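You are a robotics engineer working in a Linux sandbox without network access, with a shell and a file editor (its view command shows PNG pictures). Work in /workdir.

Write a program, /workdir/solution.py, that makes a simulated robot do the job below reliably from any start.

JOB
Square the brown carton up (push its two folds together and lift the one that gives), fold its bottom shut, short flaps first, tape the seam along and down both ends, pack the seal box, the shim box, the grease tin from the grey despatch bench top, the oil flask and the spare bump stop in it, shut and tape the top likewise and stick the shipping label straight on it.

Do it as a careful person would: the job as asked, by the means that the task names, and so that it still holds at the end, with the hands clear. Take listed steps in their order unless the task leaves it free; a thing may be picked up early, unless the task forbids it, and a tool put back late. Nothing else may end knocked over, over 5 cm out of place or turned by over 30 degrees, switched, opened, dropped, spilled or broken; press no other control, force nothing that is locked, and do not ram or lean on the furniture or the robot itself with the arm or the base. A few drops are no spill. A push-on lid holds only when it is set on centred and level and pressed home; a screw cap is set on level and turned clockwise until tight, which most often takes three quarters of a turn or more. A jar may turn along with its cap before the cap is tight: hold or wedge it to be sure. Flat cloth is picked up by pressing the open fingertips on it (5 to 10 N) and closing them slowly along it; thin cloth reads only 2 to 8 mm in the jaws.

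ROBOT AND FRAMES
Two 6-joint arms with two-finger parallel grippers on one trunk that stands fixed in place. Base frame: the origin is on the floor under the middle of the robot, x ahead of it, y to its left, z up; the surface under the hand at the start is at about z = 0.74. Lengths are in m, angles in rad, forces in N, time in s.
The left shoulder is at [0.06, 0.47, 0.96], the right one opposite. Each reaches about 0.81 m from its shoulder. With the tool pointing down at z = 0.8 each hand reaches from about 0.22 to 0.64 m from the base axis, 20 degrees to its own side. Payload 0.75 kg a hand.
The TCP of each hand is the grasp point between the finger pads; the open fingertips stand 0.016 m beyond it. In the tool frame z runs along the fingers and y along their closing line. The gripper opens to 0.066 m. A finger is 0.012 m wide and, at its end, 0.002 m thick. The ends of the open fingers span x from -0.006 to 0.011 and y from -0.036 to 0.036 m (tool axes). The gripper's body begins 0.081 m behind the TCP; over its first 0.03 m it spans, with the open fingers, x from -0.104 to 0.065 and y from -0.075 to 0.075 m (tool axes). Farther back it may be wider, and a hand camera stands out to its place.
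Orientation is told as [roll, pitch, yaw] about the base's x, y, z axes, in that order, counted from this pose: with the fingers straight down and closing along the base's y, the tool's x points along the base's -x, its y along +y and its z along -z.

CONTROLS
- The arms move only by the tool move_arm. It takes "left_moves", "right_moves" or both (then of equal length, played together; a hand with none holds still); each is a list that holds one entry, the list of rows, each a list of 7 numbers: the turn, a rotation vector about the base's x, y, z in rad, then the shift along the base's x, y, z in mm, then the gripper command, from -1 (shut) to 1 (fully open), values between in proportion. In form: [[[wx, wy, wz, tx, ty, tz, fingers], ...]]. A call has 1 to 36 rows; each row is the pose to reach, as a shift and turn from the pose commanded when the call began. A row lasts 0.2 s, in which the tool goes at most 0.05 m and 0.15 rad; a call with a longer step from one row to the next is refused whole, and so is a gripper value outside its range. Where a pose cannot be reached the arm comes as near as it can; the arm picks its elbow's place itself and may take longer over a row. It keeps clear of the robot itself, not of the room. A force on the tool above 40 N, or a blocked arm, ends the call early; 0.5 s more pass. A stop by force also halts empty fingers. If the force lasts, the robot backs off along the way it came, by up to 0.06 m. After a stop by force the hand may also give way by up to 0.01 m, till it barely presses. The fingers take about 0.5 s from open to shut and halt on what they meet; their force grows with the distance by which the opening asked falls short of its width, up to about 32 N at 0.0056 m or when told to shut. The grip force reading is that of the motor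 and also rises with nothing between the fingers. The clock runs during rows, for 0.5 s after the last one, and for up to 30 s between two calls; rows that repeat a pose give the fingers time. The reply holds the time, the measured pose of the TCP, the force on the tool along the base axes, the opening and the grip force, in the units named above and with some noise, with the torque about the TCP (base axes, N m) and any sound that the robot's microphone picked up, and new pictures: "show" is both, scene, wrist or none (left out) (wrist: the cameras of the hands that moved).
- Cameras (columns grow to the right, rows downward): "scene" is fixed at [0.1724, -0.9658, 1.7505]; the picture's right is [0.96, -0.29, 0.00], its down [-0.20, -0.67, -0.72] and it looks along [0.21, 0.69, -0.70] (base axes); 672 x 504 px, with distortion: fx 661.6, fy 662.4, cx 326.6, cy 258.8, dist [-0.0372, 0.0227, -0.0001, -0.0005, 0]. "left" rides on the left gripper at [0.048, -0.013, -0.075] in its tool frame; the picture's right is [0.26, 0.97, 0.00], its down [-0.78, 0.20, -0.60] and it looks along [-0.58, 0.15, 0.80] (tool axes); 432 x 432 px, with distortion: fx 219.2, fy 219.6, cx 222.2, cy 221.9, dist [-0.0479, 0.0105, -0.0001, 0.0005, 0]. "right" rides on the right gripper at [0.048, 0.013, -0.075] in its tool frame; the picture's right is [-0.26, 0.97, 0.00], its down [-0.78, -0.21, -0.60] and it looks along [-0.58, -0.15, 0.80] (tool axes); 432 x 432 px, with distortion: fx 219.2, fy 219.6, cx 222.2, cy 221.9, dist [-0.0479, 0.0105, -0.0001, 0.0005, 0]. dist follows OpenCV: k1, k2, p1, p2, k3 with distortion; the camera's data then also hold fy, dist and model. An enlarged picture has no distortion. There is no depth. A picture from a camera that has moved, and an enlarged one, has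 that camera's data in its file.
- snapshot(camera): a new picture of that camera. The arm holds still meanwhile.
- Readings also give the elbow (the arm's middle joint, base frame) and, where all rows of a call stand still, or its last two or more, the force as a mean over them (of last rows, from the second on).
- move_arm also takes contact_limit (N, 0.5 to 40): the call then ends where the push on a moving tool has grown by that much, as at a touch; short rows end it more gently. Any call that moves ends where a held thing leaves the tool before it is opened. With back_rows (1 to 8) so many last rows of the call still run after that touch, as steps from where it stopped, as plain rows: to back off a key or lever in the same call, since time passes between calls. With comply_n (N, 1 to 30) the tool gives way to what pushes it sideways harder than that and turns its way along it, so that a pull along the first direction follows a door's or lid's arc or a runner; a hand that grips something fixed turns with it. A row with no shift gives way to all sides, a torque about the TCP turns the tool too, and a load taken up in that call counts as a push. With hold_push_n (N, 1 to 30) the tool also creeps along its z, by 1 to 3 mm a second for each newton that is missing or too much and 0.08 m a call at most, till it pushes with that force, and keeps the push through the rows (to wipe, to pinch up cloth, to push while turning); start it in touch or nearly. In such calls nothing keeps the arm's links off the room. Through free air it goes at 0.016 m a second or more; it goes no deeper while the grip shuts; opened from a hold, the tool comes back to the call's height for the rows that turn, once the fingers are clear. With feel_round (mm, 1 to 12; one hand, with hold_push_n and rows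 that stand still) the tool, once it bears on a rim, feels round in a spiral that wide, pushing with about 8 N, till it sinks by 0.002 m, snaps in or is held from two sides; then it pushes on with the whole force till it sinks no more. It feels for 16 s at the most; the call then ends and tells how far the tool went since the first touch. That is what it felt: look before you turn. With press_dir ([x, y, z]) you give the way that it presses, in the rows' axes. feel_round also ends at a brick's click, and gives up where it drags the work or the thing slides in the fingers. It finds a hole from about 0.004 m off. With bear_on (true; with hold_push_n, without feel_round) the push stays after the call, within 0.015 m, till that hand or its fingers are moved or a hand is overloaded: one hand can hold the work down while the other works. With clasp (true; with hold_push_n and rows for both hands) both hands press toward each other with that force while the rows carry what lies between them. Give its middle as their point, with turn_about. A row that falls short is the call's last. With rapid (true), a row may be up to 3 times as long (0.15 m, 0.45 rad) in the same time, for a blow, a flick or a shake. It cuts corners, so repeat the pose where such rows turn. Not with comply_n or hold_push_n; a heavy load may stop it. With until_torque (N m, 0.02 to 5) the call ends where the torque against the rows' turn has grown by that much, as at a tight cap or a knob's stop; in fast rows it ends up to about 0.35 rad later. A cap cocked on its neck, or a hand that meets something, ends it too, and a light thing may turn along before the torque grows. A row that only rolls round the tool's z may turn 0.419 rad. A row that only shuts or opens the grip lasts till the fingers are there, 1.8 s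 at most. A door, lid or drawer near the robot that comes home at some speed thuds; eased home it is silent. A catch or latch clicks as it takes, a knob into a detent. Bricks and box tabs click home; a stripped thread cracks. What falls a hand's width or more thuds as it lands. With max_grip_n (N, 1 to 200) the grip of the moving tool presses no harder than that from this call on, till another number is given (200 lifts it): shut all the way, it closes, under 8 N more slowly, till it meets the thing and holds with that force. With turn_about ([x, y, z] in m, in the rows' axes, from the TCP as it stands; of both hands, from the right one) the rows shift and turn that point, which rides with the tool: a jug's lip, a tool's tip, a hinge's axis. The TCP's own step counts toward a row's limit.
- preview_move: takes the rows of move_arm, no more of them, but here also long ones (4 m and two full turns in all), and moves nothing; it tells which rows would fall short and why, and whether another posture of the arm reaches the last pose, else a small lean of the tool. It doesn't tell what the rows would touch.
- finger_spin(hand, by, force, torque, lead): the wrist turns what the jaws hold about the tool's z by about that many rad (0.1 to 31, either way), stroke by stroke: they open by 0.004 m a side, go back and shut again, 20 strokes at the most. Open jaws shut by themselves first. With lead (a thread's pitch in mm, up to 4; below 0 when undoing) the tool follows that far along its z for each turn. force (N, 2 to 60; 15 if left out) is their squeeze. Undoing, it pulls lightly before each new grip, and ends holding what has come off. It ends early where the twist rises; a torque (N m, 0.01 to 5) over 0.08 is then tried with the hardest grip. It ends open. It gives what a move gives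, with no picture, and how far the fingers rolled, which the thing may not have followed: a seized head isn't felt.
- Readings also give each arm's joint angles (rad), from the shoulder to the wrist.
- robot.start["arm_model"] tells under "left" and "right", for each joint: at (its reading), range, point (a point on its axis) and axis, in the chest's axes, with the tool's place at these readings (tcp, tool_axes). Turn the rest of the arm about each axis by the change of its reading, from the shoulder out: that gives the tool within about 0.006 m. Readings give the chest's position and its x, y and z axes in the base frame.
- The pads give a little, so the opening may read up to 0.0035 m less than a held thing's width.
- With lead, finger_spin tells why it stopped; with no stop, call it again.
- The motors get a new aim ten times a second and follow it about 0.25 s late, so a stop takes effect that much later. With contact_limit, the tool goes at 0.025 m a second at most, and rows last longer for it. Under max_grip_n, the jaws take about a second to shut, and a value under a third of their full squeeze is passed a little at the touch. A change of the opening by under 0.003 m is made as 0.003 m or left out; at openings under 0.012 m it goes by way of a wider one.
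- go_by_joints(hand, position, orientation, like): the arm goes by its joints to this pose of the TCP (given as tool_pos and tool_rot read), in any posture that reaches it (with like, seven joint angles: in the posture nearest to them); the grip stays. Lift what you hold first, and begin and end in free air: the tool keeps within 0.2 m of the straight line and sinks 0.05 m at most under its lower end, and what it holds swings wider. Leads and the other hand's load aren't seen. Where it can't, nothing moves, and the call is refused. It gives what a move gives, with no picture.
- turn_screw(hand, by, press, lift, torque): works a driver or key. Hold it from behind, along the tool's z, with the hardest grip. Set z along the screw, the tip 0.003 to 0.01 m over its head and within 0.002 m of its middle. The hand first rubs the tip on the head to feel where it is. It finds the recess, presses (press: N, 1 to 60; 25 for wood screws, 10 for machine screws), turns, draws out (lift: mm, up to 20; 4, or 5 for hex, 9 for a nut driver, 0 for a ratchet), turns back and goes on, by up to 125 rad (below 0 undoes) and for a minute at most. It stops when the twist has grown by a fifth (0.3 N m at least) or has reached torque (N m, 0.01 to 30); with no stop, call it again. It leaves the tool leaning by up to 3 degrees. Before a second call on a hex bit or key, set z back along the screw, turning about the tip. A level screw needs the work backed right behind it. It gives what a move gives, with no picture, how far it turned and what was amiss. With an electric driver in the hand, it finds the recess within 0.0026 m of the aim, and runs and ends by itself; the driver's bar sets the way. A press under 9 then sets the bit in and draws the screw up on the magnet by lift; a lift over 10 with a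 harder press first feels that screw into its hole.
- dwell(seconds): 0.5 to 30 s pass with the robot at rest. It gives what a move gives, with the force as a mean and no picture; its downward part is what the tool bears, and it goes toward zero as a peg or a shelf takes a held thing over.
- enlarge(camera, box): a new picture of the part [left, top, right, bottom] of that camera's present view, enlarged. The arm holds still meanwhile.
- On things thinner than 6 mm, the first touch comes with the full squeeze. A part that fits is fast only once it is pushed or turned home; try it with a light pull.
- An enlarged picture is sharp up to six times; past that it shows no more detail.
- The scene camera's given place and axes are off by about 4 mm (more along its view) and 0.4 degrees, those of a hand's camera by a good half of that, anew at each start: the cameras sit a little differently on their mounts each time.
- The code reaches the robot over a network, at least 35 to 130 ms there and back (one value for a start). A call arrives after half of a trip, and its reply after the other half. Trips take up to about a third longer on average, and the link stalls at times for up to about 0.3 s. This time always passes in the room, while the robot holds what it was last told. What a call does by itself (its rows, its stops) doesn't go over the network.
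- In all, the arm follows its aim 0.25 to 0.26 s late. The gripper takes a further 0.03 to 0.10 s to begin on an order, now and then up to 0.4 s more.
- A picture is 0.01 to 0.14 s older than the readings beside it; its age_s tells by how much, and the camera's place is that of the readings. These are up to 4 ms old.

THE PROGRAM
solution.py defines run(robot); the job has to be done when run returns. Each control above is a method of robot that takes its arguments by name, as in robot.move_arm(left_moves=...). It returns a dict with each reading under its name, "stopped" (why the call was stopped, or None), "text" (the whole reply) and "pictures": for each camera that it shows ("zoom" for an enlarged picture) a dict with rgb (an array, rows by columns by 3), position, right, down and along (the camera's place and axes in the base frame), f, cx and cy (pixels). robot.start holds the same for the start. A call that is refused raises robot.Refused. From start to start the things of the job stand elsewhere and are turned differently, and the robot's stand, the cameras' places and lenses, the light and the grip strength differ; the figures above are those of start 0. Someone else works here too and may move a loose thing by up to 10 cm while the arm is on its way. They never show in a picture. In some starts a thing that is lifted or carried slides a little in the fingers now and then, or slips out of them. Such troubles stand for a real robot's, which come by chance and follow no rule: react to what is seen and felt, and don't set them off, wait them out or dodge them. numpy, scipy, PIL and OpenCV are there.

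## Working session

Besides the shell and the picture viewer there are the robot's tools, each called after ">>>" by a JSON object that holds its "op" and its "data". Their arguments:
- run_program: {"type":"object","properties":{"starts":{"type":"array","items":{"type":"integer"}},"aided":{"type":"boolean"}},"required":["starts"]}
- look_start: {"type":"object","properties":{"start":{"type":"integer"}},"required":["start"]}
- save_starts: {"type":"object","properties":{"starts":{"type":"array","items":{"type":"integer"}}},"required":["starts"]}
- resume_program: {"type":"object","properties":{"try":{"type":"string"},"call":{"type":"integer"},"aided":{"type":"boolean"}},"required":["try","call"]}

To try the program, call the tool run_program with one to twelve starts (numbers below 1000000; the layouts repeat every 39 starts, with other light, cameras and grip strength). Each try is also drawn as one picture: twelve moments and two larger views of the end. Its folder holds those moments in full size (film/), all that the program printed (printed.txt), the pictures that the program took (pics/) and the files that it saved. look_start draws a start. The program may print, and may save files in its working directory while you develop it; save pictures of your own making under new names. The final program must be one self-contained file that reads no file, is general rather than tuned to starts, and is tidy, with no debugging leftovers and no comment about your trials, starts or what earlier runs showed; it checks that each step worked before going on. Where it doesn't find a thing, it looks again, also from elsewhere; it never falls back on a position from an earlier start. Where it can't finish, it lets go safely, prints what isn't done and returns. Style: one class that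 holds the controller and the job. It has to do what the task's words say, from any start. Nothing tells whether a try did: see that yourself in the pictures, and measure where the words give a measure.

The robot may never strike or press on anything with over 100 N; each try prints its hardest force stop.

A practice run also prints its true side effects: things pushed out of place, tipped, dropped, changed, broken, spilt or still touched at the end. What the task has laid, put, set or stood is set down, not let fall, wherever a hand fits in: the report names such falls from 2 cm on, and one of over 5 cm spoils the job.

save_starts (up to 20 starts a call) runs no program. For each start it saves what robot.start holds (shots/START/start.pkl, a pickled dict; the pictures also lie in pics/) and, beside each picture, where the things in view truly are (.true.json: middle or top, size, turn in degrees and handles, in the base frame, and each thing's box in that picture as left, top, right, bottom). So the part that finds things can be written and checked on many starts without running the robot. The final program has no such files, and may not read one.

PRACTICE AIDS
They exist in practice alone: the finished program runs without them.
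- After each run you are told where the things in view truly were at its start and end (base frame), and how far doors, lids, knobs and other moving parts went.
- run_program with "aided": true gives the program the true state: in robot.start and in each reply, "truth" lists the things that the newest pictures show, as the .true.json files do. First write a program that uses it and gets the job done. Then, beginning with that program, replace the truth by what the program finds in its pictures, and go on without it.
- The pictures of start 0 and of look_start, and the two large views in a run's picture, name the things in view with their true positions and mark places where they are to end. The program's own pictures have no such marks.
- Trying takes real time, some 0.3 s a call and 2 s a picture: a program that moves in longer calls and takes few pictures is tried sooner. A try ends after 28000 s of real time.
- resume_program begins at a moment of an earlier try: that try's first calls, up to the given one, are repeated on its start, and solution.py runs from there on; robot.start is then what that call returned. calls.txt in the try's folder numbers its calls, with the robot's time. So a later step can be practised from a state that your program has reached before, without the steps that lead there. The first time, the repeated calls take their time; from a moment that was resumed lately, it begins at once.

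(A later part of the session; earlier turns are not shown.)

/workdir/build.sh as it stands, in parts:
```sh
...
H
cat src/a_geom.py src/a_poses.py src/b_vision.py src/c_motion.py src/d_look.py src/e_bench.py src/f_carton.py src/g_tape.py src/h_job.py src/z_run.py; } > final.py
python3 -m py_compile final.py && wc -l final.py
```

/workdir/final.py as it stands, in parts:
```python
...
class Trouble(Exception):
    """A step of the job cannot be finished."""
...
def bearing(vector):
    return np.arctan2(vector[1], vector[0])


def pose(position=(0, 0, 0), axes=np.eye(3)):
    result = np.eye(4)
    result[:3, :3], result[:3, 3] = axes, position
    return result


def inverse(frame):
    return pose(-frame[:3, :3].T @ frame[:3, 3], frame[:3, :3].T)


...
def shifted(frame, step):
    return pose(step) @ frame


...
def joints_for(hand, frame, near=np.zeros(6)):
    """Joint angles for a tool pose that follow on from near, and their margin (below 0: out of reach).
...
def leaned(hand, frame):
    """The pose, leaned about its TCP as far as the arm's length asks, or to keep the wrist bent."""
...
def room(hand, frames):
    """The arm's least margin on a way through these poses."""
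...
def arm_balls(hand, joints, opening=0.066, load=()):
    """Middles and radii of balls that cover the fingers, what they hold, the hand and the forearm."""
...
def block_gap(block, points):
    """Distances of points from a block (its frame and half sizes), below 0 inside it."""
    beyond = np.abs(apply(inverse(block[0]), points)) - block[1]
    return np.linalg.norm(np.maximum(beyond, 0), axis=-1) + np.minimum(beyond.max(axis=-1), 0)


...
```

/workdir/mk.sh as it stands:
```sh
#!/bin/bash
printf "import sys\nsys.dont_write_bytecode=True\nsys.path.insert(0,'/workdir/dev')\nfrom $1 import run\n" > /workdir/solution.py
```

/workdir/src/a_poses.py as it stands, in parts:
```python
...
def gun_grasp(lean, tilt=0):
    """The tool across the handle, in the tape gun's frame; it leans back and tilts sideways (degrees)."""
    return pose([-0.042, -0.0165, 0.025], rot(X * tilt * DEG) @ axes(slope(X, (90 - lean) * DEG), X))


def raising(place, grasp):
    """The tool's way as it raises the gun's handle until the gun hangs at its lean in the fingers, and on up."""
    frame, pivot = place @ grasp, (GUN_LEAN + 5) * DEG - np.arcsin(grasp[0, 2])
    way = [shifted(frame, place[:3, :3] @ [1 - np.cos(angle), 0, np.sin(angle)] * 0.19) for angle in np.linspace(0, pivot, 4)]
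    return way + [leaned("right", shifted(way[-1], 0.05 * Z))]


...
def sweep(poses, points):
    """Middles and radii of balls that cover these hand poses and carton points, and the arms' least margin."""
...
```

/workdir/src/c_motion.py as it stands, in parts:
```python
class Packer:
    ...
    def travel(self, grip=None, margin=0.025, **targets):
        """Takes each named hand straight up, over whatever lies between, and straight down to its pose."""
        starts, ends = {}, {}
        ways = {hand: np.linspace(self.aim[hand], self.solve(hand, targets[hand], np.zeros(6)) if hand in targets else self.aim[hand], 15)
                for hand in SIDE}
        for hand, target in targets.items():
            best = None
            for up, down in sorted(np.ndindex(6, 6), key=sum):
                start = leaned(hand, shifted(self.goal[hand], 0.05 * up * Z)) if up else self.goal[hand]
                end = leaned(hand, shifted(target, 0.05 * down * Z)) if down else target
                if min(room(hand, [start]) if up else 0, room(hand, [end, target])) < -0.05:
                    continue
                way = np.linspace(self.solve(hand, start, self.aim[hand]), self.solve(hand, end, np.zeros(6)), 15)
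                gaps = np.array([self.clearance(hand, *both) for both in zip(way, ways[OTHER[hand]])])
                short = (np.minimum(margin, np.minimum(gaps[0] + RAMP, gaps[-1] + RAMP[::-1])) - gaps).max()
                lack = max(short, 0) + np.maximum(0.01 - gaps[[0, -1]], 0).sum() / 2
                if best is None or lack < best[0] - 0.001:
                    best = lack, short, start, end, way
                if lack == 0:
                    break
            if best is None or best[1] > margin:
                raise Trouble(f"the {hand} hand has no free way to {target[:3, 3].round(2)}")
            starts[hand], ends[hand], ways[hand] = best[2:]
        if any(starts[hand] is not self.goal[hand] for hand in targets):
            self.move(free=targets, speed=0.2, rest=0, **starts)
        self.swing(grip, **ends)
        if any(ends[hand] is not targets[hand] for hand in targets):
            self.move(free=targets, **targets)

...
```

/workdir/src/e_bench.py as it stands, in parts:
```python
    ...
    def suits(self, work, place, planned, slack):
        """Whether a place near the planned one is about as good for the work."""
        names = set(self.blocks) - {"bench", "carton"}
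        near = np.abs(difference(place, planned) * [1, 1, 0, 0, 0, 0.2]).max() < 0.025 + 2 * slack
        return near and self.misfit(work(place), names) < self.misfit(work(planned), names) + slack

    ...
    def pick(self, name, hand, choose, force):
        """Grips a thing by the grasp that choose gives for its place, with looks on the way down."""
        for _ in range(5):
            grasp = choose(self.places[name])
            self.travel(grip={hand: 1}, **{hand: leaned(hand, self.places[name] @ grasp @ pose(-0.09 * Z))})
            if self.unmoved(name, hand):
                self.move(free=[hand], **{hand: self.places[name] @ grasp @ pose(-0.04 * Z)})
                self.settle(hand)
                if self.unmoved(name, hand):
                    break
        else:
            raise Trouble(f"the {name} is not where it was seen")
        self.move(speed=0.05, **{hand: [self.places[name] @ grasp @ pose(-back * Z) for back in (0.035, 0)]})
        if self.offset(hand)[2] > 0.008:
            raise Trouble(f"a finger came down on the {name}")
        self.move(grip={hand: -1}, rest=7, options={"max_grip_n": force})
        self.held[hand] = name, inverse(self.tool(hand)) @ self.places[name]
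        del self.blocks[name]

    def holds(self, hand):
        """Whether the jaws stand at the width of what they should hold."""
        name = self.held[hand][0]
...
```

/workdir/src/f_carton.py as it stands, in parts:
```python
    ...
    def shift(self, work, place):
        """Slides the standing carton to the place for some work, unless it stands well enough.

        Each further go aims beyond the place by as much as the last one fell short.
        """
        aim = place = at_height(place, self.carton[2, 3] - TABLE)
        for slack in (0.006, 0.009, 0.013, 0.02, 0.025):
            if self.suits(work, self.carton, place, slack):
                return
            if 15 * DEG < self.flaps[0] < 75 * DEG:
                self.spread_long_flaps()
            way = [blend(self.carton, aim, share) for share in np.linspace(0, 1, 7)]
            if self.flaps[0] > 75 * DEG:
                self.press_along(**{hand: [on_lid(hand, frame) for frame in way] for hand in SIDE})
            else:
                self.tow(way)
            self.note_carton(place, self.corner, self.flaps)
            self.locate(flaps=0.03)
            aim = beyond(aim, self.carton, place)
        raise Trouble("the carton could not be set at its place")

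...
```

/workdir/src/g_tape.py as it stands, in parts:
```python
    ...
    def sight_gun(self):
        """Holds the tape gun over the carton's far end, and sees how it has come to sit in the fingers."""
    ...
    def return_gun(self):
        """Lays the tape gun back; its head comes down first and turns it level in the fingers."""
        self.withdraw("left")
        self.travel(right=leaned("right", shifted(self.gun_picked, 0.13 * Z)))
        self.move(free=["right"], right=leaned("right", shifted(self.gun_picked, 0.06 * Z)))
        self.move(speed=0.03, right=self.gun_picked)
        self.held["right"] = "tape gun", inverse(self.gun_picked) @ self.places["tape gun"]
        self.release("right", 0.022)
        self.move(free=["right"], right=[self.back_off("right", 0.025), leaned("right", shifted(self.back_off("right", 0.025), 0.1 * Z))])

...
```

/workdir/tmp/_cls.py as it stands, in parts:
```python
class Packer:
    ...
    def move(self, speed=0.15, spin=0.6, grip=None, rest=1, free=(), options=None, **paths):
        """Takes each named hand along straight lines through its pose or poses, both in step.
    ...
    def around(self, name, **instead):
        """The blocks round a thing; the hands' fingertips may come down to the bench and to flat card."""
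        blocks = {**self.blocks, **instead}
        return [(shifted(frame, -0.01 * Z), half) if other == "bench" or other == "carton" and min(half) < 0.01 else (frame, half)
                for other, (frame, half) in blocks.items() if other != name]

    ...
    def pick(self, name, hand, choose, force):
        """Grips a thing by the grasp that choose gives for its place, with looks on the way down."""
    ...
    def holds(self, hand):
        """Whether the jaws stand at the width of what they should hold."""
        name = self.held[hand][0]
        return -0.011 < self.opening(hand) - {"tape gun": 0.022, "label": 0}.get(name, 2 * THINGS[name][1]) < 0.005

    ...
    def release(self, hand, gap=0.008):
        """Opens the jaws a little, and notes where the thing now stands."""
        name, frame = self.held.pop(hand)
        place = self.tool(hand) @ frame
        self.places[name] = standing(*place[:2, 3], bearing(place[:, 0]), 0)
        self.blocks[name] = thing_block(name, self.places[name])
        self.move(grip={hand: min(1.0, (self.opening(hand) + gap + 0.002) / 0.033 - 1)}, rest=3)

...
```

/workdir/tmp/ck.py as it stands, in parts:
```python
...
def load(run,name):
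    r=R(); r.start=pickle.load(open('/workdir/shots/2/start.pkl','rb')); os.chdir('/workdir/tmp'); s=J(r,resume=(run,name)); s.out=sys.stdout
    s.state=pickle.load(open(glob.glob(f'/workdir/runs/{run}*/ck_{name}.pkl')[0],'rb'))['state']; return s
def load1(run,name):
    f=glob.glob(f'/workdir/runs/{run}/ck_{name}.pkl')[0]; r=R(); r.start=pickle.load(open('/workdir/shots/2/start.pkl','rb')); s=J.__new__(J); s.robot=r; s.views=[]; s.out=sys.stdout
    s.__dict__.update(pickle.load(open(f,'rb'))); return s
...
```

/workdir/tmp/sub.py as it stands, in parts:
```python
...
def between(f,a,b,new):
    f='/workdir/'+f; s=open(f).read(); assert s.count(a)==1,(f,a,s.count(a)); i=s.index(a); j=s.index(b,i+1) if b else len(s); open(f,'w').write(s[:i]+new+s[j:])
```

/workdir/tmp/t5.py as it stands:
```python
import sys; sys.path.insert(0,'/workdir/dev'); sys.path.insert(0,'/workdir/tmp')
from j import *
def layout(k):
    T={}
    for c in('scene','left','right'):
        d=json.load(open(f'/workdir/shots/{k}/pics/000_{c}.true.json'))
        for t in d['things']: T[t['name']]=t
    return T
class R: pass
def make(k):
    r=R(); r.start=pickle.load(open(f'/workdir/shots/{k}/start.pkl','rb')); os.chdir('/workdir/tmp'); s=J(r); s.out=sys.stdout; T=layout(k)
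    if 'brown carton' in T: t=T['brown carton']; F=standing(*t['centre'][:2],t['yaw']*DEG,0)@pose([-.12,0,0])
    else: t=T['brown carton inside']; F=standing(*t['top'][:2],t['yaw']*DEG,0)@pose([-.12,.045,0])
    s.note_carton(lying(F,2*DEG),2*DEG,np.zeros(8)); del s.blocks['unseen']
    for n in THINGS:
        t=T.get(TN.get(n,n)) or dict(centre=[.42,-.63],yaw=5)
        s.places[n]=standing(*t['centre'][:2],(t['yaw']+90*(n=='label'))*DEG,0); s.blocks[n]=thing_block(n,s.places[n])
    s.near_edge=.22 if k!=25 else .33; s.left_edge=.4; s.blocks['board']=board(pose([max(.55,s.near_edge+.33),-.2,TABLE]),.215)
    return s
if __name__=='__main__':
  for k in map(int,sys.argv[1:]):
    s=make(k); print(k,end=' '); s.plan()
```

```bash
cd /workdir && for s in 15 17 21; do echo == $s; grep -h -E "RECOVER|TROUBLE" runs/107_start$s/printed.txt | cut -c1-260 | head -6; done
cat > tmp/t41.py <<'E'
from ck import *
s=load1('107_start21','short1'); s.errors={c:np.zeros(18) for c in CAMERAS}
G=pickle.load(open('/workdir/tmp/guns.pkl','rb'))
s.blocks={k:v for k,v in s.blocks.items() if k in('bench','stand','right shoulder')}; blocks=s.around('tape gun')
def worth(P,lean,tilt):
    g=gun_grasp(lean,tilt); way=[leaned('right',P@g@pose(-.09*Z)),P@g@pose(-.04*Z)]+raising(P,g)
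    gap=min((block_gap(b,m)-r).min() for f in way[:3] for m,r in [arm_balls('right',joints_for('right',f)[0])] for b in blocks[1:])
    m,r=arm_balls('right',joints_for('right',way[2])[0]); low=(block_gap(blocks[0],m)-r).min()
    return room('right',way),gap,low
for k in sorted(G):
    P=G[k]
    W={(l,ti):worth(P,l,ti) for l in (40,30,20,10,0) for ti in (0,8,-8,15,-15)}
    b=max(W,key=lambda c:min(W[c][0],.2,W[c][1]/.035*.2,W[c][2]*40)-.0006*(40-c[0])-.003*abs(c[1]))
    print(k,P[:2,3].round(2),round(bearing(P[:,0])/DEG),'40/0:',np.round(W[40,0],3),b,np.round(W[b],3))
E
cd tmp && python3 t41.py
```

```text
== 15
== 17
== 21
0 [ 0.55 -0.54] 10 40/0: [0.116 0.102 0.023] (10, 0) [0.28  0.183 0.02 ]
1 [ 0.49 -0.55] 6 40/0: [0.111 0.047 0.023] (10, 0) [0.263 0.133 0.02 ]
2 [ 0.49 -0.64] 14 40/0: [0.345 0.103 0.023] (40, 0) [0.345 0.103 0.023]
3 [ 0.52 -0.58] -6 40/0: [-0.037  0.092  0.023] (20, 8) [0.198 0.131 0.016]
4 [ 0.4 -0.7] 4 40/0: [0.396 0.084 0.023] (40, 0) [0.396 0.084 0.023]
5 [ 0.5  -0.63] -4 40/0: [0.085 0.055 0.023] (10, 0) [0.237 0.142 0.02 ]
6 [ 0.43 -0.63] 1 40/0: [0.244 0.024 0.023] (10, 0) [0.256 0.077 0.02 ]
7 [ 0.41 -0.63] -3 40/0: [0.209 0.    0.023] (10, 0) [0.208 0.055 0.02 ]
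8 [ 0.4 -0.6] 10 40/0: [0.337 0.014 0.023] (10, 0) [0.209 0.052 0.02 ]
9 [ 0.38 -0.63] 0 40/0: [0.302 0.013 0.023] (0, 0) [0.364 0.06  0.019]
10 [ 0.37 -0.6 ] 22 40/0: [0.474 0.043 0.023] (40, 0) [0.474 0.043 0.023]
11 [ 0.42 -0.45] 6 40/0: [-0.088 -0.002  0.023] (10, 15) [0.271 0.063 0.011]
12 [ 0.46 -0.49] 4 40/0: [-0.027  0.015  0.023] (10, 8) [0.213 0.098 0.015]
13 [ 0.37 -0.56] 22 40/0: [0.44  0.018 0.023] (0, 0) [0.333 0.06  0.019]
14 [ 0.48 -0.57] 2 40/0: [0.092 0.037 0.023] (10, 0) [0.237 0.122 0.02 ]
15 [ 0.5  -0.45] 2 40/0: [-0.183  0.072  0.023] (20, 15) [0.164 0.11  0.012]
16 [ 0.43 -0.68] 22 40/0: [0.528 0.122 0.023] (40, 0) [0.528 0.122 0.023]
17 [ 0.42 -0.58] -14 40/0: [-0.107  0.001  0.023] (10, 15) [0.239 0.058 0.011]
18 [ 0.4 -0.6] 6 40/0: [ 0.29  -0.003  0.023] (0, 0) [0.351 0.07  0.019]
19 [ 0.45 -0.52] 14 40/0: [0.21  0.019 0.023] (10, 0) [0.233 0.1   0.02 ]
20 [ 0.53 -0.67] 9 40/0: [0.295 0.128 0.023] (40, 0) [0.295 0.128 0.023]
21 [ 0.4 -0.5] 11 40/0: [ 0.164 -0.015  0.023] (0, 0) [0.197 0.072 0.019]
25 [ 0.56 -0.62] 27 40/0: [0.465 0.169 0.023] (40, 0) [0.465 0.169 0.023]
```

```bash
cd /workdir && cat sum.sh; cat log.sh; for s in 15 17 21; do echo == $s; ./log.sh 107_start$s | grep -E "RECOVER|TROUBLE" | cut -c1-260 | head -5; done
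```

```text
#!/bin/bash
# sum.sh run : one block per start
for d in $(ls -d /workdir/runs/$1_* | sort -V); do echo -n "== $(basename $d) "; grep -hE "CK|RECOVER|TROUBLE|END|Error|tape \[|\] label [-0-9N]|plan" $d/log.txt | sed "s/'attempt', //; s/'//g" | cut -c1-${2:-150} | awk '/CK/{printf "%s:%s ",$4,$5; c=1; next}{if(c)print ""; c=0; print}'; echo; done | grep -v '^$'
#!/bin/bash
# log.sh run [tail] [exclude-pattern]
for d in /workdir/runs/$1*; do echo "== $(basename $d)"; cut -c1-210 $d/log.txt | grep -vE "${3:-share|real}" | tail -${2:-40}; done
== 15
[267 468] RECOVER the right hand has no free way to [ 0.4  -0.46  0.83] ['attempt', 'seal', 'take_gun', 'pick', 'travel']
[289 501] RECOVER the right hand has no free way to [ 0.4  -0.46  0.83] ['attempt', 'seal', 'take_gun', 'pick', 'travel']
[312 541] RECOVER row 10 (left hand): the force on the tool passed its limit at 40 N  (hand on the other arm) ['shift', 'spread_long_flaps', 'travel', 'move', 'play']
[327 566] RECOVER row 10 (left hand): the force on the tool passed its limit at 40 N  (hand on the other arm) ['shift', 'spread_long_flaps', 'travel', 'move', 'play']
[327 566] TROUBLE a move was stopped (stopped in row 10 (left hand): the force on the tool passed its limit at 40 N (the readings are from after the stop) (hand on the other arm); the commanded pose is now the 
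== 17
[292 495] RECOVER the right arm cannot reach [ 0.35 -0.58  0.81] ['seal', 'take_gun', 'pick', 'move', 'solve']
[303 518] RECOVER row 10 (left hand): the force on the tool passed its limit at 40 N  (hand on the other arm) ['shift', 'spread_long_flaps', 'travel', 'move', 'play']
[318 544] RECOVER row 10 (left hand): the force on the tool passed its limit at 40 N  (hand on the other arm) ['shift', 'spread_long_flaps', 'travel', 'move', 'play']
[347 589] RECOVER the right arm cannot reach [ 0.35 -0.58  0.81] ['seal', 'take_gun', 'pick', 'move', 'solve']
[347 589] TROUBLE the right arm cannot reach [ 0.35 -0.58  0.81] ['seal', 'take_gun', 'pick', 'move', 'solve']
== 21
[128 200] RECOVER the shim box was not gripped properly ['attempt', 'park', 'take_item']
[295 498] RECOVER a finger came down on the tape gun ['attempt', 'seal', 'take_gun', 'pick']
[306 520] RECOVER row 10 (left hand): the force on the tool passed its limit at 40 N  (hand on the other arm) ['shift', 'spread_long_flaps', 'travel', 'move', 'play']
[321 546] RECOVER row 10 (left hand): the force on the tool passed its limit at 40 N  (hand on the other arm) ['shift', 'spread_long_flaps', 'travel', 'move', 'play']
[336 572] RECOVER row 10 (left hand): the force on the tool passed its limit at 40 N  (hand on the other arm) ['shift', 'spread_long_flaps', 'travel', 'move', 'play']
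```

```bash
cd /workdir && python3 - <<'E'
import sys; sys.path.insert(0,'tmp'); from sub import *
between('src/g_tape.py','''        def choose(place):
            blocks = self.around("tape gun")''','''    def sight_gun(self):''','''        def ease(place, lean, tilt):
            grasp = gun_grasp(lean, tilt)
            way = [leaned("right", place @ grasp @ pose(-0.09 * Z)), place @ grasp @ pose(-0.04 * Z), *raising(place, grasp)]
            middles, radii = np.concatenate([np.column_stack(arm_balls("right", joints_for("right", frame)[0])) for frame in way[:3]]).T[[[0, 1, 2]]][0].T, None
            return 0

''')
E
python3 - <<'E'
import sys; sys.path.insert(0,'/workdir/tmp'); from sub import *
import os; os.chdir('/workdir')
between('src/g_tape.py','''        def ease(place, lean, tilt):''','''    def sight_gun(self):''','''        def ease(place, lean, tilt):
            grasp = gun_grasp(lean, tilt)
            way = [leaned("right", place @ grasp @ pose(-0.09 * Z)), place @ grasp @ pose(-0.04 * Z), *raising(place, grasp)]
            middles, radii, _ = sweep([("right", frame) for frame in way[:3]], [])
            gaps = {name: (block_gap(block, middles) - radii).min() for name, block in self.blocks.items() if name not in ("tape gun", "bench")}
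            body = min(gaps.pop("stand"), gaps.pop("right shoulder"))
            return min(room("right", way) / 0.18, body / 0.03, min(gaps.values()) / 0.01, 1) + 0.006 * lean - 0.015 * abs(tilt)

        def choose(place):
            return gun_grasp(*max(product((40, 30, 20, 10, 0), (0, 8, -8, 15, -15)), key=lambda angles: ease(place, *angles)))

        self.gun_way = raising(self.places["tape gun"], self.pick("tape gun", "right", choose, 12))
        if not self.holds("right"):
            self.release("right", 0.02)
            raise Trouble("the tape gun was not gripped")
        self.move(speed=0.05, rest=3, right=self.gun_way[1:-1])
        self.move(grip={"right": -1}, rest=6, options={"max_grip_n": 200})
        self.move(speed=0.08, free=["right"], right=[self.gun_way[-1], leaned("right", shifted(self.gun_way[-1], 0.05 * Z))])
        self.held["right"] = "tape gun", inverse(gun_grasp(GUN_LEAN))

''')
E
grep -n "gun_picked" -r src dev
```

```text
src/g_tape.py:43:        self.travel(right=leaned("right", shifted(self.gun_picked, 0.13 * Z)))
src/g_tape.py:44:        self.move(free=["right"], right=leaned("right", shifted(self.gun_picked, 0.06 * Z)))
src/g_tape.py:45:        self.move(speed=0.03, right=self.gun_picked)
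src/g_tape.py:46:        self.held["right"] = "tape gun", inverse(self.gun_picked) @ self.places["tape gun"]
```

```bash
cd /workdir && python3 - <<'E'
import sys; sys.path.insert(0,'tmp'); from sub import *
sub('src/g_tape.py','''        self.gun_way = raising(self.places["tape gun"], self.pick("tape gun", "right", choose, 12))
''','''        grasp = self.pick("tape gun", "right", choose, 12)
        self.gun_way = raising(self.places["tape gun"], grasp)
''')
between('src/g_tape.py','''        self.travel(right=leaned("right", shifted(self.gun_picked, 0.13 * Z)))''','''        self.release("right", 0.022)''','''        self.travel(right=leaned("right", shifted(self.gun_way[-1], 0.03 * Z)))
        self.move(free=["right"], right=self.gun_way[:-3:-1])
        self.move(speed=0.035, right=self.gun_way[-3::-1])
        self.held["right"] = "tape gun", inverse(self.gun_way[0]) @ self.places["tape gun"]
''')
sub('src/e_bench.py','''        del self.blocks[name]

    def holds''','''        del self.blocks[name]
        return grasp

    def holds''')
sub('src/e_bench.py','''with looks on the way down."""''','''with looks on the way down; gives that grasp."""''')
sub('src/c_motion.py','''min(room(hand, [start]) if up else 0, room(hand, [end, target]))''','''min(room(hand, [start]) if up else 0, room(hand, [end, target]))''')
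sub('src/f_carton.py','''        for slack in (0.006, 0.009, 0.013, 0.02, 0.025):
            if self.suits(work, self.carton, place, slack):
                return
            if 15 * DEG < self.flaps[0] < 75 * DEG:
''','''        for slack in (0.006, 0.009, 0.013, 0.02, 0.025):
            half_shut = 15 * DEG < self.flaps[0] < 75 * DEG
            if self.suits(work, self.carton, place, 0.025 if half_shut else slack):
                return
            if half_shut:
''')
E
sed -n 1,50p src/g_tape.py
```

```text
    # ------------------------------------------------------------ taping

    def take_gun(self):
        """Raises the tape gun's handle in a light grip, so that it pivots to a steep lean in the fingers, then grips it hard."""

        def ease(place, lean, tilt):
            grasp = gun_grasp(lean, tilt)
            way = [leaned("right", place @ grasp @ pose(-0.09 * Z)), place @ grasp @ pose(-0.04 * Z), *raising(place, grasp)]
            middles, radii, _ = sweep([("right", frame) for frame in way[:3]], [])
            gaps = {name: (block_gap(block, middles) - radii).min() for name, block in self.blocks.items() if name not in ("tape gun", "bench")}
            body = min(gaps.pop("stand"), gaps.pop("right shoulder"))
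            return min(room("right", way) / 0.18, body / 0.03, min(gaps.values()) / 0.01, 1) + 0.006 * lean - 0.015 * abs(tilt)

        def choose(place):
            return gun_grasp(*max(product((40, 30, 20, 10, 0), (0, 8, -8, 15, -15)), key=lambda angles: ease(place, *angles)))

        grasp = self.pick("tape gun", "right", choose, 12)
        self.gun_way = raising(self.places["tape gun"], grasp)
        if not self.holds("right"):
            self.release("right", 0.02)
            raise Trouble("the tape gun was not gripped")
        self.move(speed=0.05, rest=3, right=self.gun_way[1:-1])
        self.move(grip={"right": -1}, rest=6, options={"max_grip_n": 200})
        self.move(speed=0.08, free=["right"], right=[self.gun_way[-1], leaned("right", shifted(self.gun_way[-1], 0.05 * Z))])
        self.held["right"] = "tape gun", inverse(gun_grasp(GUN_LEAN))

    def sight_gun(self):
        """Holds the tape gun over the carton's far end, and sees how it has come to sit in the fingers."""
        for station in ((0.16, 0.105), (0.13, 0.095), (0.18, 0.12)):
            grasp = inverse(self.held["right"][1])
            self.travel(right=leaned("right", gun_frame(self.carton, *station, 90) @ grasp))
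            views, tool = [self.picture("left"), self.picture("scene")], self.tool("right")
            x, score = fit_shape(views, [self.eye(view) for view in views], lambda x: tape_boxes(tool @ inverse(nudged(grasp, x))),
                                 ("tape", "red"), [0.008, 0.002, 0.005, 0.01, 0.25, 0.01])
            if score > 0.4:
                self.held["right"] = "tape gun", inverse(nudged(grasp, x))
                return score
        raise Trouble("the tape gun was not seen in the hand")

    def return_gun(self):
        """Lays the tape gun back; its head comes down first and turns it level in the fingers."""
        self.withdraw("left")
        self.travel(right=leaned("right", shifted(self.gun_way[-1], 0.03 * Z)))
        self.move(free=["right"], right=self.gun_way[:-3:-1])
        self.move(speed=0.035, right=self.gun_way[-3::-1])
        self.held["right"] = "tape gun", inverse(self.gun_way[0]) @ self.places["tape gun"]
        self.release("right", 0.022)
        self.move(free=["right"], right=[self.back_off("right", 0.025), leaned("right", shifted(self.back_off("right", 0.025), 0.1 * Z))])
```

```bash
cd /workdir && ./cfg.sh '{"fatal":6,"rolls":2}' && cat cfg.sh && python3 -c "
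import sys; sys.path.insert(0,'dev'); import j; print('ok')"
```

```text
#!/bin/bash
echo "$1" > /workdir/dev/cfg.json; /workdir/mk.sh j
ok
```

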